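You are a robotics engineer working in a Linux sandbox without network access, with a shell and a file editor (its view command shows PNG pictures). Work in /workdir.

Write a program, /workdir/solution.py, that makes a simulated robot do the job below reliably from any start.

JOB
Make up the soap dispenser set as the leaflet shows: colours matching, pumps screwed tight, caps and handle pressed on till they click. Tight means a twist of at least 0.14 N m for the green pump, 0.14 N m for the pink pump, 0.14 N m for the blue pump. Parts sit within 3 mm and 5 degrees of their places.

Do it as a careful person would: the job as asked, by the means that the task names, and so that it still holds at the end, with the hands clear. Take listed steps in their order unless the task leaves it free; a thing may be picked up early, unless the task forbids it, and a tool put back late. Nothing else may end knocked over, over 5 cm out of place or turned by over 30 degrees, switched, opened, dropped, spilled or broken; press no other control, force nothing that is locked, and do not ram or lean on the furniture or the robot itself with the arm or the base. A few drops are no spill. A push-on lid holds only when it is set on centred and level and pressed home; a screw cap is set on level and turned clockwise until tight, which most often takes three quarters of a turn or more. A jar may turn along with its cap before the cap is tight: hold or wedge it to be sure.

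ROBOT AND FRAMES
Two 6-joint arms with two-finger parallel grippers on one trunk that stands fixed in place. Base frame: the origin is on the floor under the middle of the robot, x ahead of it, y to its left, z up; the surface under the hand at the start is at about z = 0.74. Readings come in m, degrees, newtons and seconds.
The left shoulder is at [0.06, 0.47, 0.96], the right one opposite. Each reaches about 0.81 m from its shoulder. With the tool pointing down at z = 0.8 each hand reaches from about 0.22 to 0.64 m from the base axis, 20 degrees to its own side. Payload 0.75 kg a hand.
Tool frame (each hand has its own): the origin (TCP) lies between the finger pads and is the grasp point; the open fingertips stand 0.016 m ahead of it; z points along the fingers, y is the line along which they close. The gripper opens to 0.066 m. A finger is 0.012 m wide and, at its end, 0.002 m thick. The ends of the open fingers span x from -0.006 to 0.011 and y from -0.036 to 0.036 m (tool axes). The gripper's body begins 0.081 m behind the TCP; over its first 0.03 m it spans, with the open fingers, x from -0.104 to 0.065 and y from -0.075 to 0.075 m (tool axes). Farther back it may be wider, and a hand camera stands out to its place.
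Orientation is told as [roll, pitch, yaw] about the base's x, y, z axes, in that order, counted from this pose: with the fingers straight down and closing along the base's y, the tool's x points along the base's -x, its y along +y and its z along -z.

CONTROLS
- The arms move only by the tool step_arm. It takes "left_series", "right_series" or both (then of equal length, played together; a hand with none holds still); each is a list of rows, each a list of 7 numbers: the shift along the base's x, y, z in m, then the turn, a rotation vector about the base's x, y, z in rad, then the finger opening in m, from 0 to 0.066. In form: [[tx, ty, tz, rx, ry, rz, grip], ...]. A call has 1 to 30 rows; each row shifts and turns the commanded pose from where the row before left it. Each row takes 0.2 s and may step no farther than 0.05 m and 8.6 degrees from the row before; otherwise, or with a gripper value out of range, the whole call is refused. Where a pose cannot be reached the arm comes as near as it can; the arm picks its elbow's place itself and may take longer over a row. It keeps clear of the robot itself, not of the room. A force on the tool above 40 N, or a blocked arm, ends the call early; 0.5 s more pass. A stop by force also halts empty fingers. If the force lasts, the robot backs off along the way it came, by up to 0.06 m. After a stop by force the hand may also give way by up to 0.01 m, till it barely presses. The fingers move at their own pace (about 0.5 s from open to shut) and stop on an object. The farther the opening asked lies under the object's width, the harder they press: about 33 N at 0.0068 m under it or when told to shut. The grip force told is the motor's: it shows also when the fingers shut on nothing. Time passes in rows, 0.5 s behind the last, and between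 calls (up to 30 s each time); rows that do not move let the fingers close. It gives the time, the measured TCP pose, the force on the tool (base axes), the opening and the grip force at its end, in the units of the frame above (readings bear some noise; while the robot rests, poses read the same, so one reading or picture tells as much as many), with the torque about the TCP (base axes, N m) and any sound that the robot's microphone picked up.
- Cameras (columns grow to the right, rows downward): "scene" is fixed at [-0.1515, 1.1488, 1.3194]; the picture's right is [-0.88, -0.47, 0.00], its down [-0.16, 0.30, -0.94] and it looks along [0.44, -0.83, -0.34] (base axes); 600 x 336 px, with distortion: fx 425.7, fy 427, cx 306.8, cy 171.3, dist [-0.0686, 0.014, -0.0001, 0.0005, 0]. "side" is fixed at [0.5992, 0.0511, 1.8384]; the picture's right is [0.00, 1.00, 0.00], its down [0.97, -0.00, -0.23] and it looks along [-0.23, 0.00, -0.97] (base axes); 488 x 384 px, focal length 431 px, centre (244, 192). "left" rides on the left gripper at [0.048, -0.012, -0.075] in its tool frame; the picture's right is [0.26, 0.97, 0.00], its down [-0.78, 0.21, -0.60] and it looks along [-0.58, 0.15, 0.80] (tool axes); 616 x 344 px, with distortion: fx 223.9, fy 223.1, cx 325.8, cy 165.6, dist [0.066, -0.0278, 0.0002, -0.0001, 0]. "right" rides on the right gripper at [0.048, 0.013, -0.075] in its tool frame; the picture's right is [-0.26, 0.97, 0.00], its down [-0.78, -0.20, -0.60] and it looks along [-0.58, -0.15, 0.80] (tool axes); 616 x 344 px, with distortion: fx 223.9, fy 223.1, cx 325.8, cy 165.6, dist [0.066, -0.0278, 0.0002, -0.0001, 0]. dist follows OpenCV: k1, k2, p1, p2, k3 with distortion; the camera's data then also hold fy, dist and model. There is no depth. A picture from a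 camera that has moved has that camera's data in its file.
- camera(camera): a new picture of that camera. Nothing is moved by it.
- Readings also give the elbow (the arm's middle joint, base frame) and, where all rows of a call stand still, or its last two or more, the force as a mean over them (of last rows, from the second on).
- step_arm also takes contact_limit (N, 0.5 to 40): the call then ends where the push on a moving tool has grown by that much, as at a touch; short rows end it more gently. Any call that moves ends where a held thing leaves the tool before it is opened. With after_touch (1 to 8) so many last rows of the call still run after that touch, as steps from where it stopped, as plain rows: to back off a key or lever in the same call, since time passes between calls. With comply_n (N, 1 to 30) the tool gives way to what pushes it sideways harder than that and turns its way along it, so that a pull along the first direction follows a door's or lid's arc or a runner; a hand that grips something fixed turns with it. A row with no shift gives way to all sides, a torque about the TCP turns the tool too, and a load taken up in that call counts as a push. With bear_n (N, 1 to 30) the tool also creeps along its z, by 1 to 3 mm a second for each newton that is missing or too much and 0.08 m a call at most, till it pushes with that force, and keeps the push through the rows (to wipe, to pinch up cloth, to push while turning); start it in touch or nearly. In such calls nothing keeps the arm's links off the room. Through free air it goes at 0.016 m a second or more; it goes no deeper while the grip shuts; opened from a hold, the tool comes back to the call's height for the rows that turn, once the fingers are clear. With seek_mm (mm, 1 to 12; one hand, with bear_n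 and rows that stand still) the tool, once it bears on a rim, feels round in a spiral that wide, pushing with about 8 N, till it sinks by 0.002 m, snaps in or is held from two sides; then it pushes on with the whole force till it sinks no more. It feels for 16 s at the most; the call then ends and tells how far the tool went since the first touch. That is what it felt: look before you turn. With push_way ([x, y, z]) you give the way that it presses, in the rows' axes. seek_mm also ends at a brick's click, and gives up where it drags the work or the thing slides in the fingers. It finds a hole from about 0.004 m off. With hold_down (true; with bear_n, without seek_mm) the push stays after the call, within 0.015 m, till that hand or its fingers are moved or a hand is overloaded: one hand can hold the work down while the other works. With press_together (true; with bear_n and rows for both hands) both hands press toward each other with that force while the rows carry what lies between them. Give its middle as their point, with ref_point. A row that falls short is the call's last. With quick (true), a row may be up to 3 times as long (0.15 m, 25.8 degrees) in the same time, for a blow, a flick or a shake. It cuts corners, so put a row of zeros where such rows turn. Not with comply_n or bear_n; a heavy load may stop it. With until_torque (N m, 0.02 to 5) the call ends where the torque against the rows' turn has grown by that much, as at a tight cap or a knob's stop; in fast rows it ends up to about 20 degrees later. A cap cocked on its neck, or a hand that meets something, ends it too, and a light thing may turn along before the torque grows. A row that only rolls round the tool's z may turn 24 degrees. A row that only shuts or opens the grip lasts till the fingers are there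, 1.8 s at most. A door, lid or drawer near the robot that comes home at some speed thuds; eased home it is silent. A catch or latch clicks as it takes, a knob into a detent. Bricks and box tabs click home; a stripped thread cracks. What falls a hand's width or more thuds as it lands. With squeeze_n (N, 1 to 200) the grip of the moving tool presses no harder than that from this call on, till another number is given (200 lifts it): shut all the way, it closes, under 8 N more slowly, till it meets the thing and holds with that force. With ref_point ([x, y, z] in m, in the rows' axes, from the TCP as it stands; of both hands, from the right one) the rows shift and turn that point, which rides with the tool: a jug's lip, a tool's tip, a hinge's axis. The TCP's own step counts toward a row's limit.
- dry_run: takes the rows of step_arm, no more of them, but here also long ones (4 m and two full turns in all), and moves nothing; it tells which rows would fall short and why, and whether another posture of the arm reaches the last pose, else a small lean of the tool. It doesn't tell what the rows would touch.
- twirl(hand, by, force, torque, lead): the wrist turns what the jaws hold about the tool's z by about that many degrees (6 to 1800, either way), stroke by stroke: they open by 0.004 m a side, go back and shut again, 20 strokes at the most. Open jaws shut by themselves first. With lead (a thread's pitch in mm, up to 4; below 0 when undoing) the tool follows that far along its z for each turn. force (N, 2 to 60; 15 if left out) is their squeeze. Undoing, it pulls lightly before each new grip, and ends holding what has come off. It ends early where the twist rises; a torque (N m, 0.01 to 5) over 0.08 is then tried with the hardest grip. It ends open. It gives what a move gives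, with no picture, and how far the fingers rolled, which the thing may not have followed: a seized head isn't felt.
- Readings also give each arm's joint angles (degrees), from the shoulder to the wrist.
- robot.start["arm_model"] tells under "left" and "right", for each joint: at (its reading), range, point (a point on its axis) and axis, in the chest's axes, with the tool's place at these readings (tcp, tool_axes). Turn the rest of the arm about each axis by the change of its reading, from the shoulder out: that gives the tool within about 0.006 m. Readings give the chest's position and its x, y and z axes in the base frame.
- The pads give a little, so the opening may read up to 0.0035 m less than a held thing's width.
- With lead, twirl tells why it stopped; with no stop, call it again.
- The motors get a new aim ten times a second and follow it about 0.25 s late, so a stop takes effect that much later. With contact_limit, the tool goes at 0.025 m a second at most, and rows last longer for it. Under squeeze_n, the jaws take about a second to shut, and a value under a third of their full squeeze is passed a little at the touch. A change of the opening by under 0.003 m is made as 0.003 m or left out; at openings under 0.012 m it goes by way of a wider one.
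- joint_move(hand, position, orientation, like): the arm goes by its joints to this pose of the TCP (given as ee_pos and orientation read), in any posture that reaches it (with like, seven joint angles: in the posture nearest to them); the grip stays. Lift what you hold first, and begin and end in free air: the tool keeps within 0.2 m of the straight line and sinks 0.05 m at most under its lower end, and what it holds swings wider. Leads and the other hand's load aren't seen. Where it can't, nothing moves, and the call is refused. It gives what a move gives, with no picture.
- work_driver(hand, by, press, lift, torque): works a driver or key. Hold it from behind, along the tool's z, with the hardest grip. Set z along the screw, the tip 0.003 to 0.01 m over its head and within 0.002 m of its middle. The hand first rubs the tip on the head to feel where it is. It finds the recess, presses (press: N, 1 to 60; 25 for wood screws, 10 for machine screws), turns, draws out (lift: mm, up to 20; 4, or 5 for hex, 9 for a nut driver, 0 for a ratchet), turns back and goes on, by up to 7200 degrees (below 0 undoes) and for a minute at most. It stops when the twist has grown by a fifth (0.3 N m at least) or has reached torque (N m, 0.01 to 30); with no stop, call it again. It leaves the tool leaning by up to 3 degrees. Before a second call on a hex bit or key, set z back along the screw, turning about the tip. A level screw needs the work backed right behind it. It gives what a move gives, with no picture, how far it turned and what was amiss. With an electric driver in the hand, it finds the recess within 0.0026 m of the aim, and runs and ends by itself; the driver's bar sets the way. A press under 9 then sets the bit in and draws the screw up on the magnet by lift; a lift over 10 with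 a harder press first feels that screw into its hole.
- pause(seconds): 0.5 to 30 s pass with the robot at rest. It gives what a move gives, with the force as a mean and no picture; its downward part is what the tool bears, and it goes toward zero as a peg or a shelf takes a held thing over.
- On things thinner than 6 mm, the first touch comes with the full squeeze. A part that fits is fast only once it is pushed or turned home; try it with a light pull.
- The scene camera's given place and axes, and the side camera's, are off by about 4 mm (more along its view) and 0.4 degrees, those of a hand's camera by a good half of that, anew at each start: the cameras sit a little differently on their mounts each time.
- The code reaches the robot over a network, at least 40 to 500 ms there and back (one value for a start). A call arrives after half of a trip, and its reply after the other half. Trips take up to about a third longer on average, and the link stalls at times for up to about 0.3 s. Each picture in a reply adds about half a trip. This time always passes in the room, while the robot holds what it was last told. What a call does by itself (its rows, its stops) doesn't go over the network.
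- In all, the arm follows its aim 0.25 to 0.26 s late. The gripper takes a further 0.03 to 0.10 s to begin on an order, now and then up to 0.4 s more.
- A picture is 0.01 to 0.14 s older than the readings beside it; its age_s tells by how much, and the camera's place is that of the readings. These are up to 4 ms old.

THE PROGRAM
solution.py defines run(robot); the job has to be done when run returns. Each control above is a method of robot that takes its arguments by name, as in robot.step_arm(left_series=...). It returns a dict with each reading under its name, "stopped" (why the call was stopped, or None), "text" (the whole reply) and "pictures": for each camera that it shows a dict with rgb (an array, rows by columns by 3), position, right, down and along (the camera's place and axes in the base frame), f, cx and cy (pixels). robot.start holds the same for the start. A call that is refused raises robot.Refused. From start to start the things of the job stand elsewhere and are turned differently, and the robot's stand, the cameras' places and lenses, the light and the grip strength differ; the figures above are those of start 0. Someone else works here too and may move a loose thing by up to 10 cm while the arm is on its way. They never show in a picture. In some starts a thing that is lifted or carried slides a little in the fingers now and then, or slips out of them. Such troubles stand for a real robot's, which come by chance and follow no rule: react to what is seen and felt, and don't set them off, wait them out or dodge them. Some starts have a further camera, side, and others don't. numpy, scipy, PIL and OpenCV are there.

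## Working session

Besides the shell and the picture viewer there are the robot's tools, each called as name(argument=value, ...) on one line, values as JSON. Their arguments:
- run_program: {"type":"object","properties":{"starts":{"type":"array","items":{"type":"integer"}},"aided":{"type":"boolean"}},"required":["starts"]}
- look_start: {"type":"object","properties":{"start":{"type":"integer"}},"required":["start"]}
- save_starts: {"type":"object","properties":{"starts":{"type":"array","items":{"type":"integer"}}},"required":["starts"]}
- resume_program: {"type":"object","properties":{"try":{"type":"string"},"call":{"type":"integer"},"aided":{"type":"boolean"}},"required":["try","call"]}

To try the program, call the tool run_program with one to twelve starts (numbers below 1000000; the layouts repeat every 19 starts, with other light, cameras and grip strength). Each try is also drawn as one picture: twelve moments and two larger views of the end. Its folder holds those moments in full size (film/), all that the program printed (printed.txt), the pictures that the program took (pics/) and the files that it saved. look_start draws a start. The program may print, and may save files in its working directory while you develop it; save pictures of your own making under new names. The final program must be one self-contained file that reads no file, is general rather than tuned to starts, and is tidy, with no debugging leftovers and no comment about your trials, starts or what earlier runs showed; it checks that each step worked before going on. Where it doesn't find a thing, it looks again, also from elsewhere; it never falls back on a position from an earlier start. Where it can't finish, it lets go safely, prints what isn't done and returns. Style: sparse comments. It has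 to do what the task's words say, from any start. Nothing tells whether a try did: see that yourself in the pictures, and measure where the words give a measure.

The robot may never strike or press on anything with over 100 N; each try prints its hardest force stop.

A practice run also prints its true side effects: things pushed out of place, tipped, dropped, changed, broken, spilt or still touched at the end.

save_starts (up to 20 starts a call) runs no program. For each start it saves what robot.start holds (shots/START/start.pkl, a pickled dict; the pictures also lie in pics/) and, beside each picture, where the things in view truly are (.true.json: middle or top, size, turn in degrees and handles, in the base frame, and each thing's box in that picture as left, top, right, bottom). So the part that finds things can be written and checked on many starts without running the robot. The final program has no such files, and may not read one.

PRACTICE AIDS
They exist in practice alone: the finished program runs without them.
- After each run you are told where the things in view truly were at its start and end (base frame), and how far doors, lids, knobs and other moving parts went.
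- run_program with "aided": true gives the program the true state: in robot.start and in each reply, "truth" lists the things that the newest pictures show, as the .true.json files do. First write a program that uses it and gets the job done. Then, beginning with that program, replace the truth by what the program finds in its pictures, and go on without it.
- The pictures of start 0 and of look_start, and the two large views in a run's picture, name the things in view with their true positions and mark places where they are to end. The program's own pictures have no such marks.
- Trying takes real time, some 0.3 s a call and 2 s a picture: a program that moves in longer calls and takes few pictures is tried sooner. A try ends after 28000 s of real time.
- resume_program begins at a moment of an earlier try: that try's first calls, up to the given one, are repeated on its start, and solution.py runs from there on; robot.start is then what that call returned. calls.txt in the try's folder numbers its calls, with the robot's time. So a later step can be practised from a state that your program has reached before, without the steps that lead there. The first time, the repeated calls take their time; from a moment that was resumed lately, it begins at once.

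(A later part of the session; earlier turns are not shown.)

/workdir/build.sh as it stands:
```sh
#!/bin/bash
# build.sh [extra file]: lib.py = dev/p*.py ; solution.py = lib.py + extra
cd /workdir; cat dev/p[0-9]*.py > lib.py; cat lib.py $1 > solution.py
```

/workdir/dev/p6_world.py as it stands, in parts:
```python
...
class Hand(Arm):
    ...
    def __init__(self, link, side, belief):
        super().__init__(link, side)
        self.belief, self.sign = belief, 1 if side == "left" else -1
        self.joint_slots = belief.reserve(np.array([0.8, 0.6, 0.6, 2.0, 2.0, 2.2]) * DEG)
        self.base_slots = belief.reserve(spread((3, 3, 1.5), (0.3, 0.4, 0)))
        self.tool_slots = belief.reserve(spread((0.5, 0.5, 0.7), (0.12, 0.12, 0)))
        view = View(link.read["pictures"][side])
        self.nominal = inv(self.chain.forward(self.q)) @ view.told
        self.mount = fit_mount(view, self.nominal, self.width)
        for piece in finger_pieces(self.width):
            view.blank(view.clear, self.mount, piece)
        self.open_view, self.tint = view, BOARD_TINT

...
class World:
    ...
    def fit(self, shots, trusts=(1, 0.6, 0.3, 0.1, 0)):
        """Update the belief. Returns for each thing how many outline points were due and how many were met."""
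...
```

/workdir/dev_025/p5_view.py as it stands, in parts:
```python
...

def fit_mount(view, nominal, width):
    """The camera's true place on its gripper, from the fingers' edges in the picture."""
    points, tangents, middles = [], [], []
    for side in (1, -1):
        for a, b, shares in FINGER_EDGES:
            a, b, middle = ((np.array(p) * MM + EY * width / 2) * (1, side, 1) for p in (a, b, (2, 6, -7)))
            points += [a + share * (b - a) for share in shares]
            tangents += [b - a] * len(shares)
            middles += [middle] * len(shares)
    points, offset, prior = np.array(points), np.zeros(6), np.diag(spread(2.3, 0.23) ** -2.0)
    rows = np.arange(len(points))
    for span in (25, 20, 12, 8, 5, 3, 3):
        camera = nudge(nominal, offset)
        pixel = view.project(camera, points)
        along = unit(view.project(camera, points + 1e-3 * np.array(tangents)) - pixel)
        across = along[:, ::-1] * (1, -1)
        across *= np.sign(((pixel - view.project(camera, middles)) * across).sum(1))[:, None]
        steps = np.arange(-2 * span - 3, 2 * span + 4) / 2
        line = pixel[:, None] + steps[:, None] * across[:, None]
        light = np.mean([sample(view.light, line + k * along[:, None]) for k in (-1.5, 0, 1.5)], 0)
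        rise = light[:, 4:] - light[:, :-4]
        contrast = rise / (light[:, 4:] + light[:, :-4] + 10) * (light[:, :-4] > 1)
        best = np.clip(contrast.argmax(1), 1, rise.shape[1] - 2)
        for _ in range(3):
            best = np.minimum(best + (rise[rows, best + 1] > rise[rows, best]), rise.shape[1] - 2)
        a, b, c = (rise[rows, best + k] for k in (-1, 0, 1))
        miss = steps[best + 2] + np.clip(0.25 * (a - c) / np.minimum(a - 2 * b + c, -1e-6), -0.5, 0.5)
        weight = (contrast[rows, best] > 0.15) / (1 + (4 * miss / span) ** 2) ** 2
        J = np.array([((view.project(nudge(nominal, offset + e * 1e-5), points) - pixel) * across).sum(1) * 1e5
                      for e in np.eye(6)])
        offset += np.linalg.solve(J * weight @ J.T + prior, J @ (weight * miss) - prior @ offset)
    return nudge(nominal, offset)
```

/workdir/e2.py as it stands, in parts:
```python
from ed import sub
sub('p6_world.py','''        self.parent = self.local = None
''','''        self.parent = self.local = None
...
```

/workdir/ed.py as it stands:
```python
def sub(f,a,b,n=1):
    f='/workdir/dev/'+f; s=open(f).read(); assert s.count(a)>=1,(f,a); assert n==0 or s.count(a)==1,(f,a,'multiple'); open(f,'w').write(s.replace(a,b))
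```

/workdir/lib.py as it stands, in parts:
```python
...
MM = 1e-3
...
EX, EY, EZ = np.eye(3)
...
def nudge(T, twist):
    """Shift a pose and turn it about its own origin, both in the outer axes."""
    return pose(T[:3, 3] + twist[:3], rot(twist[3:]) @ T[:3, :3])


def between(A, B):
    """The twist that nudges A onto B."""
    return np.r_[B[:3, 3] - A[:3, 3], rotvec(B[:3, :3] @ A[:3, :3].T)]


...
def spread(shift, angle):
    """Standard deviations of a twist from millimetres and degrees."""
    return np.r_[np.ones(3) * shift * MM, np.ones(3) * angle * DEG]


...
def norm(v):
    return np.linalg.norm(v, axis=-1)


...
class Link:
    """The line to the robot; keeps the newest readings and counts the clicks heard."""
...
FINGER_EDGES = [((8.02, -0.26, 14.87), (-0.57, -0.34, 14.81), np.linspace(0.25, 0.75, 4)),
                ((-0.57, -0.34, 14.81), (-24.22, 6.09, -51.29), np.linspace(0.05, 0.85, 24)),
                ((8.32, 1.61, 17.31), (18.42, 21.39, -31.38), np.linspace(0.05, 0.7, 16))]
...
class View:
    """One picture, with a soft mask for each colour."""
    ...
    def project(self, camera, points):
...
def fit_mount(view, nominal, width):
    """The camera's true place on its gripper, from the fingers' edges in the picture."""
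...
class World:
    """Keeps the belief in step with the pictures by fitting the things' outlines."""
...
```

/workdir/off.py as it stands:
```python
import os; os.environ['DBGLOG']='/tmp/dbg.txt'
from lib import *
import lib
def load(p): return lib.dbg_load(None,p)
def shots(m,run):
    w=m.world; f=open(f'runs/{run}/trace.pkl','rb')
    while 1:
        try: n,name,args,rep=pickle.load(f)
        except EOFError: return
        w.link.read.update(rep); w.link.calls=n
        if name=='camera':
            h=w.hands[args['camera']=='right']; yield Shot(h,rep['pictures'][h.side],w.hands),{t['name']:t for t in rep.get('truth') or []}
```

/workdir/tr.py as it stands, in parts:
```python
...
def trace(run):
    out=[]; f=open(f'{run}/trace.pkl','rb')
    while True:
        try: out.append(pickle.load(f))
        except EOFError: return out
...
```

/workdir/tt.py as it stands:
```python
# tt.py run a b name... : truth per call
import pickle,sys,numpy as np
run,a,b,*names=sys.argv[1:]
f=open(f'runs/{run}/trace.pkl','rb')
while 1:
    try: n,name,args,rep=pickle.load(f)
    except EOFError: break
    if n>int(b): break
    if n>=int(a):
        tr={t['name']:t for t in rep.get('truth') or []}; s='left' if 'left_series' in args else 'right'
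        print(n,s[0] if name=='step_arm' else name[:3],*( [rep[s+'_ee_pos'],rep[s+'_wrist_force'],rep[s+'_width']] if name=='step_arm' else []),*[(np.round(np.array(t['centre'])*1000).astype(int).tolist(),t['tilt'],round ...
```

View /workdir/runs/027_start45/ov/0400r.jpg

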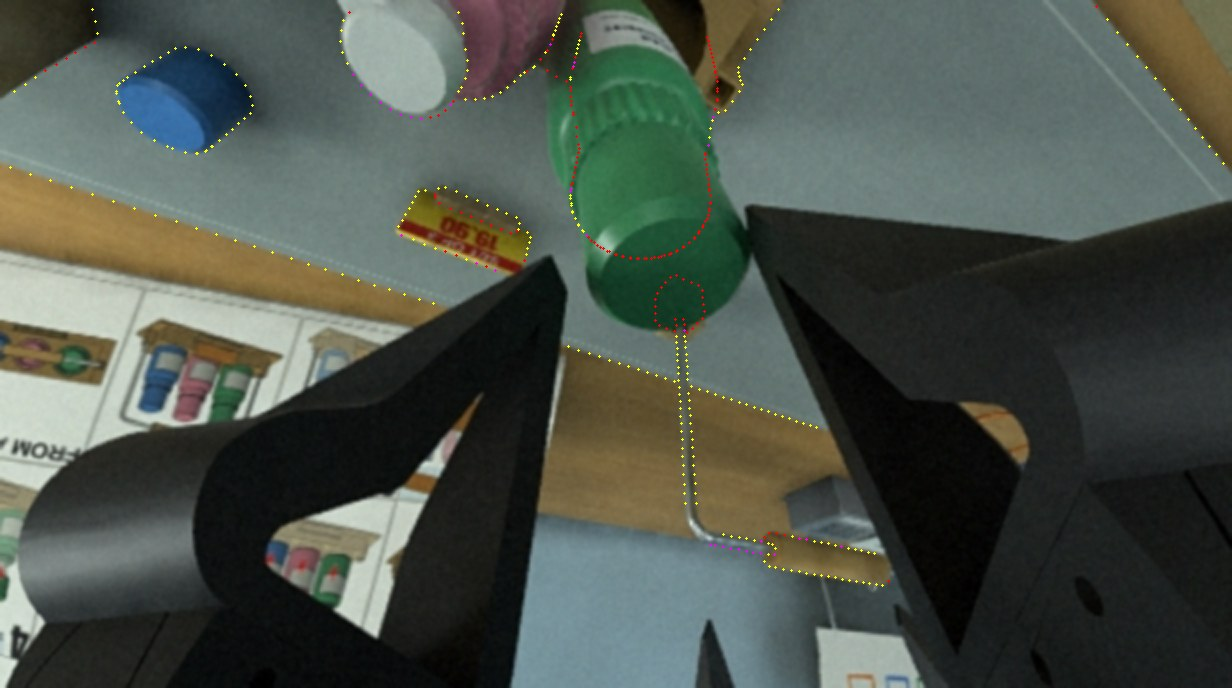

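```bash
cd /workdir && sed -n 148,280p runs/027_start44/log.txt | grep -v -E "truth carrier|^travel" | awk '/settle/{l=$0;n++;next}{if(l){print n l; l="";n=0}; print}' | cut -c1-200
```

```text
CHECKPOINT green pump 108 time 286.4 14:19:07
plan green pump 24 right tilt 5 
fit 111 ['r'] boar:161/198 tick:5/18 grpu:89/100 pipu:57/74 blpu:16/40 grca:21/21 pica:16/16 blca:28/30
  truth green pump true [ 110. -200.   74.] tilt 0 yaw -90.0 est-true [-0.6 -0.3  0.1] lean 0.1
10   settle [ 0.1  0.2 -1.6 -0.1 -0.   0.1]
gripped green pump 0.039 33.1 [ 1.09  1.05  1.75  0.28 -0.31  0.02]
fit 128 ['l', 'r'] boar:179/238 carr:39/43 tick:16/35 hand:119/179 grbo:113/126 pibo:92/94 blbo:20/22 grpu:107/142 pipu:27/29 blpu:29/36 grca:42/42 blca:55/56
  truth green pump true [ -2.  60. 189.] tilt 2 yaw -60.0 est-true [-0.8  0.3 -0.3] lean 1.2
5   settle [ 0.9  0.3 -0.6  0.1 -0.3 -0.2]
fit 133 ['l', 'r'] boar:180/232 carr:44/47 tick:15/23 hand:108/171 grbo:89/108 pibo:107/135 blbo:44/53 grpu:77/122 pipu:29/30 blpu:31/35 grca:34/38 blca:58/59
  truth green pump true [ -3.  59. 122.] tilt 1 yaw -60.0 est-true [-0.   0.6 -1.1] lean 0.8
6   settle [ 0.1 -0.8 -0.5  0.2  0.  -0.2]
enter green pump [-0.6   0.32 -4.76] [-0.1  0.6  2. ]
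lower green pump [0.08 1.23 6.49] [ 1.4  1.7 11.6]
fit 148 ['r'] boar:49/53 carr:66/71 hand:60/95 grbo:29/29 pibo:31/60 blbo:19/25 grpu:49/57
7   settle [-1.3 -0.4 -3.4 -0.6  0.2  0.3]
boss 0.0305 [ 3.47 -2.79 28.48]
turned [ 3.04 -1.26 27.79] [-3.4 -4.6 21.7] [rel 54 dz 29 label 4 tilt 0 nozzle err 1]
7   settle [-0.9  0.1 -3.2 -0.2  0.3  0.1]
boss 0.0305 [ 2.22 -2.27 28.3 ]
turned [ 1.82  0.23 27.52] [-3.6 -5.  25.6] [rel 86 dz 26 label 2 tilt 1 nozzle err 1]
7   settle [-1.4  0.4 -3.2 -0.3  0.1 -0.1]
boss 0.0302 [ 2.25 -0.76 28.38]
turned [-3.53  1.76 27.71] [ 3.   2.2 31.3] [rel 21 dz 25 label -61 tilt 1 nozzle err -1]
   ! 184 ['stopped in row 4 (right hand): the force on the tool passed its limit at 41 N (the readings are from after the stop); the commanded pose is now the measured one']
wedge True -35.0 [rel 22 dz 25 label -63 tilt 6 nozzle err 0]
wedge True -32.0 [rel 21 dz 25 label -64 tilt 6 nozzle err 2]
fit 194 ['r'] boar:94/116 carr:27/27 tick:28/33 hand:47/72 grbo:31/32 pibo:46/53 grpu:43/45 grca:52/52
confirm green pump (np.int64(45), np.int64(43)) 0.5
  truth green pump true [-1. 62. 85.] tilt 0 yaw -130.0 est-true [-0.9 -0.7  0.2] lean 0.4
fit 196 ['r'] boar:112/156 carr:59/65 tick:8/14 hand:14/36 grbo:28/42 pibo:102/107 blbo:93/104 grpu:51/52 grca:30/37 blca:42/42
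votes                                                ## ..................................-  +####         
label 130 53 [rel 22 dz 26 label -62 tilt 0 nozzle err -6]
fit 198 ['r'] boar:95/137 carr:78/79 tick:6/17 hand:23/62 grbo:35/42 pibo:55/61 blbo:27/44 grpu:43/57 pipu:17/24 blpu:5/5 grca:48/49 blca:33/33
votes    #############################################                                                     
label -59 3 [rel 22 dz 26 label -62 tilt 0 nozzle err -6]
4   settle [ 0.  -0.5 -0.9 -0.4 -0.5  0.1]
boss 0.0395 [ 0.15  0.07 25.44]
3   settle [-0.   1.  -0.8 -0.6  0.3  0.1]
boss 0.0393 [ 0.27 -1.23 27.52]
7   settle [-1.8 -1.  -5.  -0.5  0.8 -0.2]
boss 0.0305 [ 2.3  -0.45 29.46]
turned [ 3.35  1.5  29.09] [-2.2 -6.4 17.8] [rel 22 dz 26 label -5 tilt 1 nozzle err -4]
fit 227 ['r'] boar:107/150 carr:61/68 tick:8/13 hand:16/45 grbo:26/44 pibo:94/97 blbo:89/103 grpu:51/52 grca:17/20 blca:39/39
votes                                               ###############################+-......-- ###          
label 4 15 [rel 22 dz 26 label -7 tilt 0 nozzle err -2]
fit 229 ['r'] boar:93/138 carr:78/79 tick:5/18 hand:23/64 grbo:35/42 pibo:53/59 blbo:27/44 grpu:40/51 pipu:16/24 blpu:5/5 grca:47/48 blca:33/33
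votes   ..............-##############################                                                      
label -6 3 [rel 22 dz 26 label -7 tilt 0 nozzle err -2]
4   settle [ 0.6  0.7  1.2  0.2 -0.   0.1]
boss 0.0398 [-0.68 -1.07 23.21]
4   settle [-0.6 -0.  -1.  -0.5  0.2  0. ]
boss 0.0393 [ 0.82  0.14 27.74]
3   settle [ 0.3  0.9  1.8  0.3 -0.7  0.1]
boss 0.04 [-0.05 -0.74 21.49]
3   settle [-0.4 -0.6 -0.5  0.1 -0.1  0.1]
boss 0.035 [ 0.92  1.05 29.98]
TROUBLE 256 the green pump could not be gripped
fit 259 ['r'] boar:52/56 carr:72/76 hand:54/93 grbo:29/29 pibo:32/57 blbo:13/20 grpu:46/54
```

```bash
cd /workdir && for r in runs/027_* runs/026_start36 runs/025_start{0,12}; do echo $r $(grep -h "^boss" $r/log.txt | sed -E 's/[][]/ /g' | awk '{printf "%.0f@%.0f ", $2*1000, $5}' | cut -c1-200); done
cat > t27.py <<'E'
from off import *
import glob,pickle
for r in sorted(glob.glob('runs/02[567]_*')):
    c=sorted(glob.glob(r+'/ck_*.pkl'),key=lambda s:int(s.split('_')[-1][:-4]))
    if not c: continue
    j=load(c[-1][5:])
    print(r[5:],*[(between(h.nominal,h.mount)/spread(1,1)).round(1) for h in j.world.hands],*[(j.world.belief.x[h.tool_slots][:3]/MM).round(1) for h in j.world.hands])
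E
python3 t27.py
```

```text
runs/027_start39
runs/027_start40 30@24 30@23 30@25 30@23 30@23 30@24 30@24 30@23 30@25 30@23 30@24 30@24
runs/027_start42 30@25 30@25 30@25 30@24 30@23 30@25 30@24 30@25 30@23 30@24 30@26 30@25 35@23 30@27 31@27 30@23
runs/027_start43 30@25 30@24 30@24 30@24 30@25 30@24 30@24 30@24 30@24 30@25 30@25 30@25 30@23 30@25 30@25 30@26
runs/027_start44 30@28 30@28 30@28 40@25 39@28 30@29 40@23 39@28 40@21 35@30 40@25 30@30 40@25 40@27 40@23 30@31 30@29 30@29 40@24 40@25 40@24 40@28 30@29 40@24 40@27 40@23 39@29 30@29 40@26 39@28 40@24 39@28 40@26 30
runs/027_start45 30@23 30@24 30@22 30@24 30@24 30@24 30@23 30@25 30@25 30@24 30@25 30@24
runs/027_start47 30@25 30@24 30@25 30@24 31@25 40@25 30@29 31@29 31@29 34@29 39@26 31@30 30@29 31@28 40@25 40@27 40@24 30@32 34@29
runs/027_start84 30@24 30@23 30@26 30@25 30@25 30@24 30@25 30@25 30@23 30@23 30@25 30@25
runs/026_start36 30@25 30@24 30@26 30@25 30@24 30@23 30@24 30@24 30@24 30@23 30@24 30@26 30@26
runs/025_start0 30@26 30@26 30@26 30@24 30@26 30@26 30@24 30@24 30@25 30@25 30@25 30@24 30@24 30@26 30@24 30@25
runs/025_start12 30@23 30@23 18@30 30@26 30@24 30@26 30@25 0@29 30@26 17@29 30@26 30@25 30@25 30@26 30@24 30@25 30@25 30@25 30@23 30@24
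025_start0 [ 0.8 -0.8  2.2  0.1 -0.1 -0.1] [-2.4 -1.  -0.1  0.  -0.1 -0.2] [-0.7  0.6 -0.1] [ 0.2 -0.  -0.4]
025_start12 [ 0.2  1.9 -0.9  0.1  0.  -0.2] [-0.8 -0.3  1.7 -0.1 -0.  -0. ] [-1.  -0.1 -0.1] [-0.5  0.6 -0.6]
025_start3 [-1.   1.   3.9 -0.1  0.1 -0.1] [ 0.   1.4 -0.9 -0.2 -0.1 -0.1] [-0.9  0.8 -0.3] [-0.1  0.1 -1.1]
025_start8 [ 0.3  1.5 -1.1 -0.1 -0.   0. ] [-2.3 -1.8  3.5  0.   0.   0. ] [-0.9  0.3 -0.1] [-0.5  0.3 -0.6]
026_start25 [ 2.3 -1.1 -1.1  0.   0.1  0. ] [ 0.4  0.6 -1.4  0.   0.  -0. ] [-0.5  0.5  0.4] [-0.1  0.8 -0.1]
026_start26 [-4.9  1.1  4.9  0.  -0.  -0.1] [-0.2  0.9  1.5  0.1 -0.  -0.1] [-0.   0.3  0.1] [-0.3  0.6 -0.4]
026_start28 [-2.7  0.3 -0.2 -0.1  0.   0. ] [-1.3  0.1 -0.6  0.2 -0.1 -0.3] [0.  0.6 0.4] [ 0.2  0.4 -0.6]
026_start36 [ 3.1 -0.1  1.  -0.1  0.1  0.1] [-0.3  0.6 -2.4  0.1  0.  -0.2] [-0.7  0.4 -0.1] [-0.2 -0.4 -0.3]
027_start39 [ 2.3  0.1 -0.7  0.   0.1 -0.1] [-1.9 -1.5  0.3 -0.1  0.   0.1] [0.  0.1 0.1] [-0.   0.2 -0.2]
027_start40 [ 0.5 -0.9 -0.9 -0.1  0.1 -0.1] [-1.4 -2.1  1.5  0.1  0.1  0. ] [-0.6  0.9 -0.6] [-0.3 -0.2 -0.6]
027_start42 [ 2.1 -1.8 -3.8 -0.1 -0.  -0.1] [ 0.7 -1.   1.  -0.1  0.  -0. ] [ 0.2 -0.1 -0. ] [-0.3 -0.2 -0.3]
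027_start43 [ 0.5  0.8  1.7 -0.   0.   0.2] [-1.3  1.1  2.4 -0.1  0.1  0. ] [-0.3  0.  -0.2] [-1.   0.1 -0.7]
027_start44 [ 1.4 -1.2 -2.9 -0.1 -0.   0. ] [-1.2  1.3  5.  -0.  -0.  -0.6] [-0.5  0.7  0.4] [ 2.   2.9 -4.8]
027_start45 [ 2.3  0.5 -0.3 -0.2  0.1  0.1] [-0.8 -0.8 -0.2 -0.   0.1 -0.1] [-0.9  0.2  0.3] [ 0.   0.3 -0.8]
027_start47 [-2.4 -0.3  2.4  0.   0.1  0.1] [-2.  -0.3  3.4  0.  -0.  -0.4] [-0.9  0.7 -0.8] [ 2.2  3.  -5.3]
027_start84 [-0.6 -0.8 -1.1 -0.2  0.   0.1] [ 1.  -0.6 -1.  -0.2  0.   0.1] [-0.3  0.2  0.1] [-0.6 -0.1 -0.9]
```

```bash
cd /workdir && cat > t28.py <<'E'
from off import *
import pickle,sys
class R: pass
ims=[]
for run in sys.argv[1:]:
    st=pickle.load(open(f'runs/{run}/trace.pkl','rb'))[3]
    r=R(); r.start=st
    os.chdir('/tmp'); w=World(Link(r)); os.chdir('/workdir')
    h=w.hands[1]; v=h.open_view
    im=cv2.resize(np.clip(v.raw[:,:,::-1]*1.6,0,255).astype(np.uint8),None,fx=2,fy=2,interpolation=cv2.INTER_CUBIC)
    for side in (1,-1):
        for a,b,sh in FINGER_EDGES:
            a,b=((np.array(p)*MM+EY*h.width/2)*(1,side,1) for p in (a,b))
            for s in sh:
                u=v.project(h.mount,a+s*(b-a))*2+.5; cv2.circle(im,(int(u[0]),int(u[1])),1,(0,255,255),-1)
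    ims.append(im)
cv2.imwrite('m1.png',np.vstack(ims))
E
python3 t28.py 027_start44 027_start47
```

```text
(no output)
```

View /workdir/m1.png

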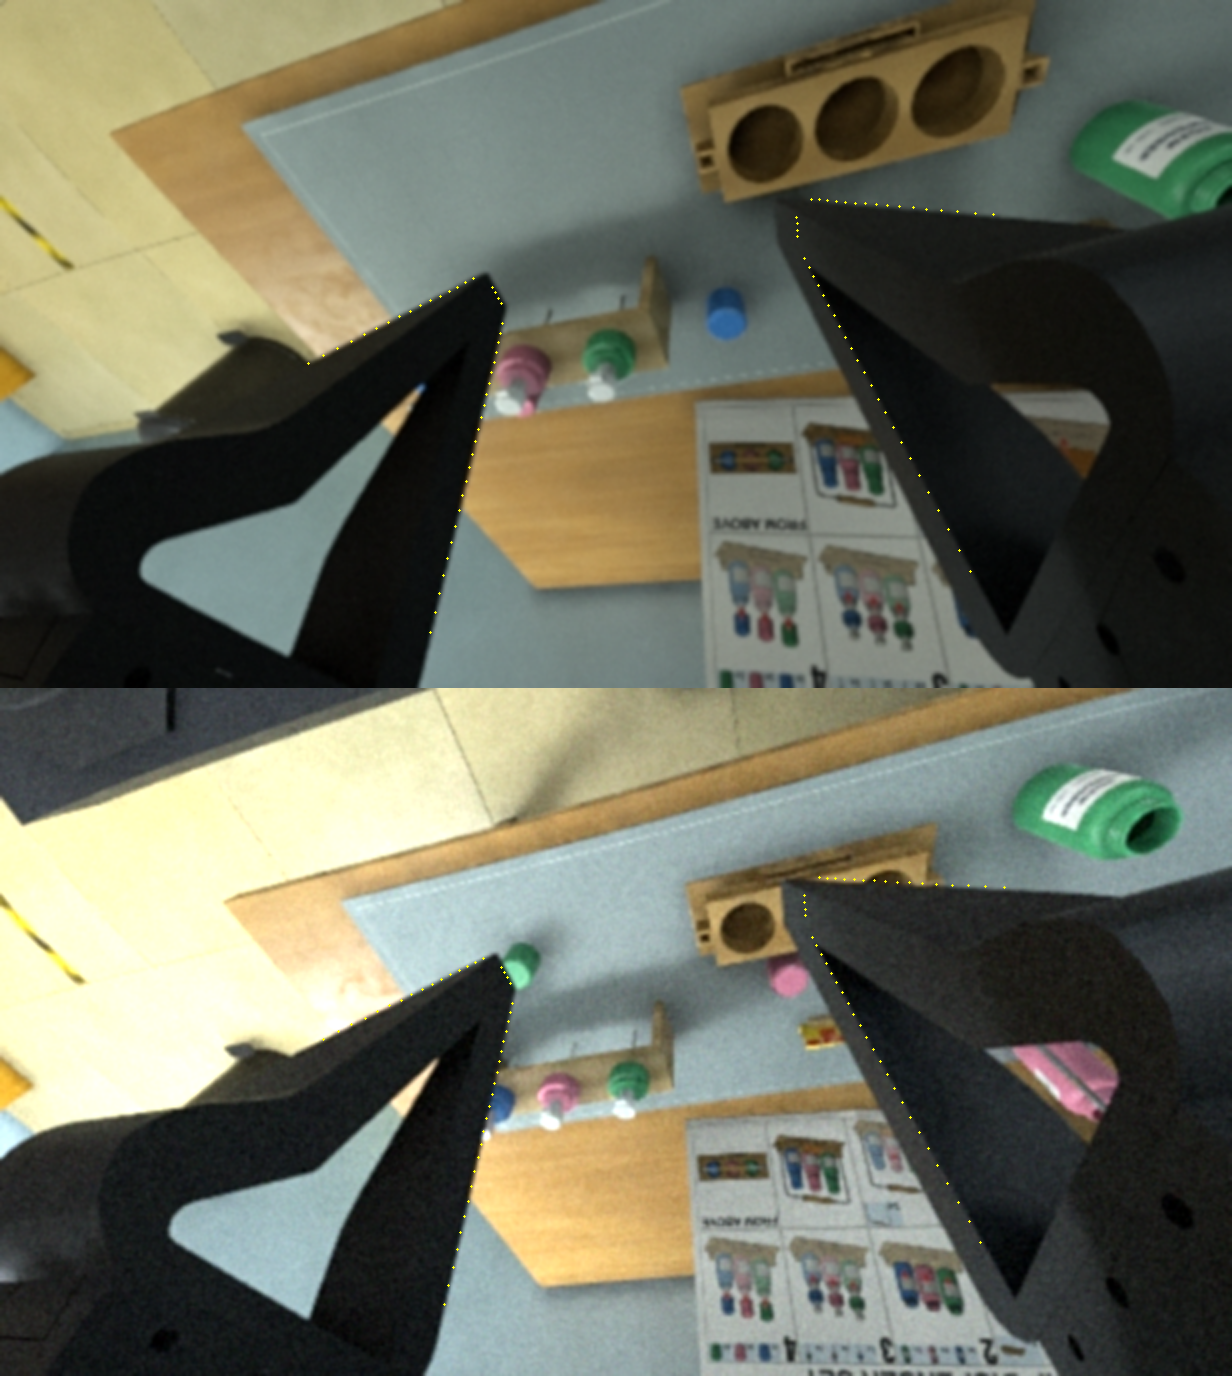

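```bash
cd /workdir && ls shots | tr '\n' ' '; python3 - <<'E'
from ed import sub
sub('p5_view.py','''        rise = light[:, 4:] - light[:, :-4]
        contrast = rise / (light[:, 4:] + light[:, :-4] + 10) * (light[:, :-4] > 1)
''','''        rise = light[:, 4:] - light[:, :-4]
        contrast = (np.minimum(light[:, 4:], ground) - light[:, :-4]) / ground * (light[:, :-4] > 1)
''')
sub('p5_view.py','''    rows = np.arange(len(points))
    for span in (25,''','''    rows, ground = np.arange(len(points)), 0.7 * np.median(view.light[:view.size[1] // 3])
    for span in (25,''')
sub('p5_view.py','''    return nudge(nominal, offset)''','''    view.check = np.mean((np.abs(miss) < 0.7) & (contrast[rows, best] > 0.15)), np.median(contrast[rows, best].reshape(2, -1), 1).min()  # DBG
    return nudge(nominal, offset)''')
E
./build.sh; cat > t29.py <<'E'
from off import *
import pickle,sys,glob
class R: pass
out=[]
for f in sorted(glob.glob('shots/*/start.pkl'))+sorted(glob.glob('runs/02[5-9]*/trace.pkl')):
    st=pickle.load(open(f,'rb')); st=st[3] if isinstance(st,tuple) else st
    r=R(); r.start=st
    os.chdir('/tmp'); w=World(Link(r)); os.remove('trace.pkl'); os.chdir('/workdir')
    for h in w.hands: out.append((round(h.open_view.check[0],2),round(float(h.open_view.check[1]),2),f.split('/')[1],h.side[0],(between(h.nominal,h.mount)/spread(1,1)).round(1)))
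out.sort(key=lambda o:o[0]); print(len(out))
for o in out[:6]: print(*o)
out.sort(key=lambda o:o[1])
for o in out[:4]: print(*o)
out.sort(key=lambda o:-np.abs(o[4][3:]).max())
for o in out[:4]: print(*o)
for o in out:
    if o[2] in('027_start44','027_start47'): print(*o)
print(np.std([o[4] for o in out],0),np.mean([o[4] for o in out],0))
E
python3 t29.py
```

```text
0 1 10 11 12 13 14 15 16 17 18 19 2 20 21 22 23 24 25 26 27 28 29 3 30 31 32 33 34 35 36 37 4 46 5 6 65 7 8 9 112
0.74 0.31 19 r [ 0.1  2.  -0.5 -0.1 -0.  -0.1]
0.84 0.23 2 r [-2.3 -0.7  4.5 -0.1 -0.   0.1]
0.84 0.38 026_start28 r [-1.3  0.1 -0.6  0.2 -0.1 -0.3]
0.84 0.38 027_start44 l [ 1.4 -1.2 -2.9 -0.1 -0.   0. ]
0.85 0.38 28 r [-1.3  0.1 -0.6  0.2 -0.1 -0.3]
0.85 0.34 026_start28 l [-2.7  0.3 -0.2 -0.1  0.   0. ]
0.86 0.22 21 r [-0.3  0.2  0.1  0.1 -0.  -0.1]
0.84 0.23 2 r [-2.3 -0.7  4.5 -0.1 -0.   0.1]
0.88 0.23 5 l [ 0.3 -0.7 -1.2 -0.2  0.   0.3]
0.93 0.27 027_start47 l [-2.4 -0.3  2.4  0.   0.1  0. ]
0.88 0.23 5 l [ 0.3 -0.7 -1.2 -0.2  0.   0.3]
0.84 0.38 026_start28 r [-1.3  0.1 -0.6  0.2 -0.1 -0.3]
0.85 0.38 28 r [-1.3  0.1 -0.6  0.2 -0.1 -0.3]
0.94 0.29 33 l [-1.7 -1.4  2.5  0.1  0.1 -0.2]
0.93 0.27 027_start47 l [-2.4 -0.3  2.4  0.   0.1  0. ]
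0.9 0.29 027_start47 r [ 0.   2.9 -3.7 -0.1  0.1  0.1]
0.92 0.33 027_start44 r [ 0.6  4.7 -1.6 -0.1 -0.   0. ]
0.84 0.38 027_start44 l [ 1.4 -1.2 -2.9 -0.1 -0.   0. ]
[1.68 1.37 2.14 0.09 0.07 0.11] [-0.    0.14 -0.14 -0.04  0.02 -0.01]
```

```bash
cd /workdir && cat > t30.py <<'E'
from off import *
import pickle,sys,glob
class R: pass
out=[]; rng=np.random.default_rng(0); bad=0;n=0
for f in sorted(glob.glob('shots/*/start.pkl'))+sorted(glob.glob('runs/02[5-9]*/trace.pkl')):
    st=pickle.load(open(f,'rb')); st=st[3] if isinstance(st,tuple) else st
    r=R(); r.start=st
    os.chdir('/tmp'); w=World(Link(r)); os.remove('trace.pkl'); os.chdir('/workdir')
    for h in w.hands:
        v=View(st['pictures'][h.side])
        for k in range(6):
            d=rng.normal(0,1,6)*spread((3,3,4),.1)
            m=fit_mount(v,nudge(h.mount,d),h.width); e=norm(between(m,h.mount)[:3])/MM; n+=1
            if e>1: bad+=1; print(f.split('/')[1],h.side,(d[:3]/MM).round(1),round(e,1),round(v.check[0],2))
print(bad,n)
E
python3 t30.py | tail -20
```

```text
19 right [2.1 2.6 8.9] 5.5 0.33
19 right [ 1.6  5.2 -3.4] 12.5 0.56
20 left [-8.8 -1.6 -1.1] 2.1 0.53
28 right [-3.7 -3.5  7.4] 9.1 0.69
28 right [ 3.1 -5.2 -0.2] 8.5 0.65
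28 right [-0.8  5.3 -6.7] 4.9 0.64
9 left [-4.7  2.8 -2. ] 3.1 0.53
026_start28 right [-2.8  7.2  0.1] 1.8 0.59
027_start44 left [ 5.8 -3.2  7.8] 9.8 0.53
9 672
```

```bash
cd /workdir && python3 - <<'E'
from ed import sub
sub('p5_view.py','''def fit_mount(view, nominal, width):
    """The camera's true place on its gripper, from the fingers' edges in the picture."""''','''def fit_mount(view, nominal, width, guess):
    """The camera's place on its gripper, from the fingers' edges in the picture, and how well they fit."""''')
sub('p5_view.py','np.array(points), np.zeros(6), np.diag','np.array(points), np.r_[guess, 0, 0, 0], np.diag')
sub('p5_view.py','''    view.check = np.mean((np.abs(miss) < 0.7) & (contrast[rows, best] > 0.15)), np.median(contrast[rows, best].reshape(2, -1), 1).min()  # DBG
    return nudge(nominal, offset)''','''    return nudge(nominal, offset), weight @ contrast[rows, best]''')
sub('p6_world.py','''        self.mount = fit_mount(view, self.nominal, self.width)
''','''        fits = [fit_mount(view, self.nominal, self.width, 4 * MM * way) for way in np.r_[[0 * EX], np.eye(3), -np.eye(3)]]
        self.mount = max(fits, key=lambda fit: fit[1])[0]
''')
E
./build.sh; sed -i 's/m=fit_mount(v,nudge(h.mount,d),h.width);/m=max([fit_mount(v,nudge(h.mount,d),h.width,4*MM*y) for y in np.r_[[0*EX],np.eye(3),-np.eye(3)]],key=lambda f:f[1])[0];/; s/,round(v.check\[0\],2)//' t30.py; time python3 t30.py | tail
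```

```text
0 672
real	0m43.775s
user	0m43.849s
sys	0m0.216s
```

```bash
cd /workdir && sed -n '/CHECKPOINT ticket/,$p' runs/027_start44/log.txt | grep -v -E "truth carrier|^travel" | awk '/settle/{l=$0;n++;next}{if(l){print n l; l="";n=0}; print}' | cut -c1-200 | sed -E 's/boar:[0-9/]+ //'
```

```text
CHECKPOINT ticket 964 time 1870.7 15:00:16
plan ticket 40 right tilt 15 
fit 966 ['r'] carr:22/29 tick:28/65
  truth ticket true [152.  21.  21.] tilt 7 yaw -90.0 est-true [ 2.3 -0.2 -0.1] lean 0.8
5   settle [ 0.1  0.9  0.2 -0.  -0.2  0. ]
gripped ticket 0.0025 32.6 [-4.29 -0.06 -1.55  0.02  1.14  0.11]
fit 978 ['l', 'r'] carr:84/85 tick:28/47 hand:51/126 grbo:25/32 pibo:0/43 blbo:11/36 grpu:9/10 pipu:0/18 blpu:15/24 grca:27/28 pica:0/16 blca:6/36
  truth ticket true [-38.   9.  66.] tilt 14 yaw -92.0 est-true [-0.8 -0.8 -0.6] lean 17.4
5   settle [ 0.3 -0.4 -0.4  0.1  0.  -0.1]
enter ticket [3.47 3.46 1.48] [-1.8 -1.3 10.4]
enter ticket [0.39 0.27 2.48] [-0.3  1.  -0.5]
enter ticket [1.29 1.63 1.88] [-1.9 -1.8  7.1]
enter ticket [1.81 1.83 2.3 ] [-0.7 -0.2  7.3]
TROUBLE 987 the ticket does not go in
fit 991 ['l', 'r'] carr:86/87 tick:37/51 hand:54/124 grbo:26/33 pibo:0/37 blbo:10/39 grpu:6/10 pipu:0/21 blpu:19/26 grca:27/28 pica:0/18 blca:13/46
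  truth ticket true [-38.  11.  74.] tilt 12 yaw -93.0 est-true [-1.8 -1.2 -0.7] lean 13.0
5   settle [-0.7 -0.1  0.6 -0.2  0.   0.1]
enter ticket [ 0.91  2.27 -1.25] [-1.1 -1.   6.2]
enter ticket [ 0.09  0.73 -3.56] [ 0.9  1.9 -0.5]
lower ticket [1.03 2.85 4.19] [-4.7 -3.6  4.9]
lower ticket [ 1.12 -3.47  0.44] [-3.7 -7.3  2.6]
fit 1000 ['l', 'r'] carr:84/85 tick:14/48 hand:50/123 grbo:26/33 pibo:0/43 blbo:1/49 grpu:9/10 pipu:0/5 blpu:5/17 grca:22/26 pica:0/13 blca:3/8
fit 1000 ['l', 'r'] carr:84/85 tick:17/47 hand:52/123 grbo:26/33 pibo:0/43 blbo:1/50 grpu:9/10 pipu:0/5 blpu:5/17 grca:22/26 pica:0/13 blca:4/8
  truth ticket true [-38.  10.  37.] tilt 15 yaw -93.0 est-true [-2.2 -0.1  1.1] lean 14.0
corners [-1.57 34.29  4.34] [ -2.81 -33.71  19.11]
fit 1003 ['l'] carr:59/61 tick:8/20 hand:46/122 grbo:26/33 pibo:0/19 blbo:2/10 grpu:10/10 pipu:0/6 grca:25/28 pica:0/14
confirm ticket (np.int64(20), np.int64(8)) 0.7
  truth ticket true [-35.   6.  27.] tilt 0 yaw -91.0 est-true [-0.6 -0.6  0.7] lean 0.2
CHECKPOINT handle 1003 time 1959.3 15:02:34
plan handle 141 left tilt 90 
fit 1007 ['l'] hand:51/112
  truth handle true [  1. 260.   6.] tilt 88 yaw 90.0 est-true [ 0.2 -5.  -0.2] lean 88.2
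7   settle [ 0.1  0.8  0.5 -0.   0.   0.1]
gripped handle 0.017 32.6 [-0.36 -0.68 -0.5   0.04 -0.03 -0.15]
fit 1020 ['l', 'r'] carr:56/68 hand:103/150 grbo:16/18 pibo:0/42 blbo:39/44 grpu:8/11 pipu:0/26 blpu:7/7 grca:8/26 pica:0/105 blca:19/21
  truth handle true [  4.  -2. 143.] tilt 1 yaw -90.0 est-true [-3.8  5.  -0.9] lean 2.6
9   settle [-0.3  2.8 -1.6 -0.8  0.4 -0.7]
enter handle [-0.66 -3.42  3.01] [ 1.2 -8.7 -2. ]
enter handle [2.61 0.97 2.88] [-0.9  0.3 -0.9]
enter handle [-2.43 -1.69  0.07] [-2.1  5.9  4.4]
enter handle [ 1.26 -0.69  0.17] [ 1.  -4.4  1.1]
TROUBLE 1034 the handle does not go in
fit 1038 ['l', 'r'] carr:55/69 hand:97/151 grbo:25/25 pibo:0/41 blbo:35/44 grpu:12/12 pipu:0/23 blpu:5/9 grca:9/25 pica:0/106 blca:18/23
  truth handle true [  2.   1. 148.] tilt 1 yaw -93.0 est-true [-2.6  2.1 -2.3] lean 1.2
3   settle [ 0.6 -0.5 -0.5  0.7 -0.5  0.6]
enter handle [ 3.32  0.47 -0.06] [-1.1  7.1  3.9]
enter handle [-2.68 -2.49 -1.58] [-1.8  2.   2.9]
enter handle [-0.49 -0.29 -0.9 ] [-0.7  3.   1.8]
enter handle [-0.43 -1.07 -1.32] [ 0.5 -5.3  2.5]
TROUBLE 1046 the handle does not go in
fit 1050 ['l', 'r'] carr:53/68 hand:102/168 grbo:20/20 pibo:0/40 blbo:39/46 grpu:7/7 pipu:0/22 blpu:11/14 grca:18/35 pica:0/109 blca:17/22
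  truth handle true [  6.   3. 148.] tilt 1 yaw -94.0 est-true [-3.1  2.6 -2.7] lean 1.6
3   settle [ 0.5 -0.1  0.4  0.7 -0.5  0.6]
enter handle [ 3.08  0.19 -1.78] [-2.9  8.6  3.5]
enter handle [ -2.23   2.81 -11.81] [-2.   4.9 -0.1]
lower handle [-0.57  2.22 -2.46] [-2.7  7.8  1.7]
fit 1060 ['l', 'r'] carr:55/74 tick:0/9 hand:146/195 grbo:20/20 pibo:0/85 blbo:35/37 grpu:15/19 pipu:0/32 blpu:7/7 grca:27/65 pica:0/69 blca:19/22
9   settle [ 2.2 -1.  -1.7  0.1  0.  -0.2]
press 12 [ 425.6  -120.66  964.84] [-2.6 -2.5 24.2] 0.0095
press 20 [ 425.99 -120.56  964.63] [ 5.7  6.  37. ] 0.0095
press 26 [ 423.96 -120.46  964.19] [-1.1 -0.2 37.6] 0.0095
   ! 1076 ['stopped in row 3 (right hand): the force on the tool passed its limit at 41 N (the readings are from after the stop); the commanded pose is now the measured one']
press 31 [ 422.88 -120.44  965.4 ] [-1.4 -2.3  2.7] 0.0095
TROUBLE 1079 the handle has not clicked home
plan handle 11 right tilt 0 
fit 1081 ['r'] carr:5/5 tick:0/20 hand:12/123 pibo:0/7 blbo:6/14 grca:15/30 pica:0/26
MISSING handle
  truth handle true [ 11.   5. 101.] tilt 2 yaw -95.0 est-true [ 0.6  0.4 -0.9] lean 3.6
search handle [(0.71, -156.0, 165.0, 3.0, 88), (0.71, -150.0, 141.0, 3.0, 88), (0.71, -147.0, 122.0, 3.0, 88)]
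fit 1081 ['r'] carr:9/29 tick:0/20 hand:12/84 grbo:2/18 pibo:0/16 blbo:6/28 grca:16/46 pica:0/47
fit 1081 ['r'] carr:10/25 tick:0/20 hand:21/104 grbo:2/16 pibo:0/16 blbo:6/28 grca:16/49 pica:0/47
fit 1081 ['r'] carr:11/29 tick:0/18 hand:18/99 grbo:2/18 pibo:0/16 blbo:6/28 grca:16/51 pica:0/46
fit 1081 ['r'] carr:10/30 tick:0/20 hand:15/82 grbo:2/18 pibo:0/16 blbo:6/28 grca:16/51 pica:0/47
fit 1081 ['r'] carr:6/6 tick:0/20 hand:102/112 pibo:0/7 blbo:6/8 grca:16/29 pica:0/23
  truth handle true [ 11.   5. 101.] tilt 2 yaw -95.0 est-true [-1.1 -2.7  1. ] lean 1.8
plan handle 7 right tilt 0 
fit 1083 ['r'] carr:7/7 tick:4/20 hand:117/133 pibo:0/15 blbo:10/11 grca:13/15 pica:0/26
  truth handle true [ 11.   5. 101.] tilt 2 yaw -95.0 est-true [-0.3 -2.2  0.4] lean 1.6
6   settle [-0.2  0.3 -0.1  0.1 -0.  -0.1]
gripped handle 0.014 33.4 [-0.2  -0.09 -0.48 -0.15  0.13  0.09]
fit 1093 ['l', 'r'] carr:69/77 tick:0/27 hand:199/259 grbo:18/30 pibo:0/32 blbo:21/28 grpu:5/7 pipu:0/5 blpu:4/5 grca:13/25 pica:0/40 blca:14/19
  truth handle true [  5.   9. 147.] tilt 1 yaw -90.0 est-true [ 0.1 -1.5  0. ] lean 1.4
3   settle [-0.2 -0.4  2.   0.  -0.   0.1]
enter handle [ 0.9  -0.49 -5.06] [2.1 2.2 1.6]
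lower handle [1.46 0.04 0.76] [0.1 0.4 1.9]
press 9 [ 410.67 -122.65  939.91] [ 0.2 -0.5 11.2] 0.0138
press 16 [ 410.57 -122.84  939.53] [-0.1 -0.8 17.3] 0.0138
press 22 [ 410.16 -123.25  937.34] [-0.7 -0.3 17.6] 0.014
press 27 [ 409.04 -124.64  927.77] [ 1.4  1.2 17.1] 0.0118
fit 1106 ['l', 'r'] carr:66/76 tick:8/32 hand:56/257 grbo:12/36 pibo:0/31 blbo:22/30 grpu:5/7 pipu:0/5 blpu:5/5 grca:20/33 pica:0/35 blca:24/28
MISSING handle
5   settle [ 0.2 -2.1 -9.2 -0.9  0.6 -0.2]
   ! 1112 ['heard: snap']
4   settle [ 0.2 -1.7 -8.1 -0.6  0.6  0.1]
   ! 1116 ['stopped in row 6 (right hand): the force on the tool passed its limit at 41 N (the readings are from after the stop); the commanded pose is now the measured one']
fit 1120 ['r'] carr:14/14 tick:0/5 hand:83/94 grbo:13/14 pibo:0/13 blbo:5/6 grca:20/22 pica:0/21
confirm handle (np.int64(94), np.int64(83)) 0.4
  truth handle true [  4.   5. 101.] tilt 0 yaw -91.0 est-true [-0.8 -0.5 -0.1] lean 0.3
```

```bash
cd /workdir && sed -n 875,905p runs/027_start44/log.txt | grep -v -E "truth carrier|^travel" | awk '/settle/{l=$0;n++;next}{if(l){print n l; l="";n=0}; print}' | cut -c1-200; python3 tt.py 027_start44 936 944 "pink" | cut -c1-240; echo; tail -25 runs/027_start39/log.txt | cut -c1-200
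```

```text
5   settle [-0.3 -0.1  0.5  0.3 -0.   0.3]
gripped pink cap 0.032 32.8 [-1.43  0.46 -1.56 -0.18  0.44 -0.34]
fit 930 ['l', 'r'] boar:177/212 carr:48/49 hand:34/103 grbo:41/57 pibo:53/59 blbo:22/30 grpu:14/14 pipu:43/45 blpu:65/72 grca:26/33 pica:69/103 blca:55/55
  truth pink cap true [  4.   2. 183.] tilt 2 yaw 111.0 est-true [-1.   0.7  1. ] lean 1.7
4   settle [ 0.2 -0.5  0.5 -0.6  1.1 -0.1]
enter pink cap [-0.95  1.67 -5.87] [-6.1 -5.5 -1.8]
lower pink cap [-0.65  2.17  0.66] [0.4 1.6 2.2]
enter pink cap [0.8  2.23 0.49] [ 2.5  2.9 11.6]
enter pink cap [-0.75 -0.28  1.75] [-0.8  0.9  1. ]
   ! 938 ['heard: snap']
enter pink cap [ 1.11 -2.36 -5.48] [-0.6 -1.1  5.1]
fit 942 ['r'] boar:112/156 carr:37/39 tick:10/18 hand:28/76 grbo:16/39 pibo:9/29 blbo:19/21 blpu:45/48 pica:8/68 blca:49/49
confirm pink cap (np.int64(68), np.int64(8)) 0.6
  truth pink cap true [  2.   5. 158.] tilt 0 yaw 112.0 est-true [ -0.3  -0.9 -23.4] lean 0.9
CHECKPOINT blue cap 942 time 1831.0 14:59:28
plan blue cap 4 right tilt 0 
fit 944 ['r'] boar:69/114 blca:120/120
  truth blue cap true [ 146. -109.   18.] tilt 0 yaw -3.0 est-true [-0.3  0.5  0.5] lean 0.1
936 r [0.4131, -0.1074, 0.8938] [2.5, 2.9, 11.6] 0.0343 ([414, -115, 808], 0, -90) ([414, -115, 833], 1, 150) ([414, -113, 890], 3, 112) 
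937 r [0.4115, -0.11, 0.8951] [-0.8, 0.9, 1.0] 0.0343 ([413, -115, 808], 0, -90) ([413, -115, 834], 0, 150) ([412, -115, 891], 3, 112) 
938 r [0.4136, -0.1118, 0.8877] [-0.6, -1.1, 5.1] 0.0343 ([413, -116, 808], 2, -89) ([413, -116, 834], 2, 151) ([415, -117, 884], 2, 112) snap
939 r [0.4144, -0.1119, 0.89] [0.6, 0.7, -2.8] 0.0343 ([414, -116, 811], 2, -89) ([414, -116, 836], 2, 151) ([415, -117, 886], 2, 112) 
940 r [0.4144, -0.1111, 0.8915] [-0.3, 0.6, -3.2] 0.0432 ([412, -115, 808], 0, -89) ([412, -115, 834], 0, 151) ([412, -115, 884], 0, 112) 
941 r [0.4129, -0.1125, 0.929] [0.2, -0.1, -4.7] 0.0432 ([411, -115, 830], 0, -89) ([411, -115, 855], 0, 151) ([411, -115, 906], 0, 112) 
942 cam ([412, -115, 831], 0, -89) ([412, -115, 856], 0, 151) ([412, -115, 907], 0, 112) 
943 r [0.5573, -0.2273, 0.8074] [-5.0, -1.1, 1.6] 0.0563 ([504, -93, 774], 90, 24) ([515, -117, 774], 90, 24) ([535, -163, 774], 90, 24) 
944 cam ([504, -93, 774], 90, 24) ([515, -117, 774], 90, 24) ([535, -163, 774], 90, 24) 

fit 91 ['l', 'r'] boar:194/237 carr:89/101 tick:41/51 hand:36/55 grbo:20/20 pibo:46/70 blbo:148/217 grpu:65/93 pipu:36/45 blpu:3/6 grca:43/44 pica:3/5 blca:17/17
  truth blue bottle true [  4. -65. 100.] tilt 8 yaw 126.0 est-true [-0.6 -0.1  0.8] lean 7.6
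  truth carrier true [-6. -1. 17.] tilt 0 yaw -90.0 est-true [-0.2  0.   0. ] lean 0.0
   settle [ -7.   12.1 -10.2   6.5   3.9  -0.1]
TROUBLE 91 out of the left hand's reach
travel right 2 29 [ 300. -500. 1100.] [ 1.47  0.51 -0.62 -0.26  0.31  0.19]
TROUBLE 92 the left hand finds no free way
travel right 1 3 [ 300. -500. 1100.] [ 0.16  0.29  0.7  -0.29  0.02  0.29]
TROUBLE 93 the left hand finds no free way
travel right 1 3 [ 300. -500. 1100.] [ 0.13  0.17 -0.13  0.07 -0.05  0.01]
TROUBLE 94 the left hand finds no free way
travel right 1 1 [ 300. -500. 1100.] [-0.07  0.17 -0.23  0.07 -0.04  0.01]
TROUBLE 95 the left hand finds no free way
travel right 1 1 [ 300. -500. 1100.] [-0.17  0.07 -0.33  0.06 -0.01 -0.01]
TROUBLE 96 the left hand finds no free way
travel left 3 32 [303.74 100.71 908.53] [-0.99  0.06  1.39  0.22 -0.2  -0.12]
travel right 1 31 [265.72 -92.06 898.84] [ 2.   -2.4  -0.32  0.24  0.17 -0.22]
fit 102 ['l', 'r'] boar:142/181 carr:67/75 tick:15/30 hand:76/96 grbo:58/70 pibo:67/90 blbo:175/221 grpu:22/35 pipu:2/7 blca:22/22
  truth blue bottle true [-62. 171.  97.] tilt 0 yaw 125.0 est-true [-0.2  0.4  0.4] lean 0.4
  truth carrier true [-6. -1. 17.] tilt 0 yaw -90.0 est-true [-0.3 -0.2 -0. ] lean 0.0
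   settle [ 2.1 -1.8 -4.4 -0.3  0.1  0.1]
   settle [ 1.7 -1.   0.7 -0.5  0.   0.1]
   settle [ 0.4  0.2  0.7 -0.3  0.3  0.2]
travel left 1 25 [ 300.  500. 1100.] [-0.02 -1.27  0.59  0.28  0.39  0.42]
travel right 1 31 [ 300. -500. 1100.] [ 1.16  1.44  2.27  0.   -0.43 -0.02]
```

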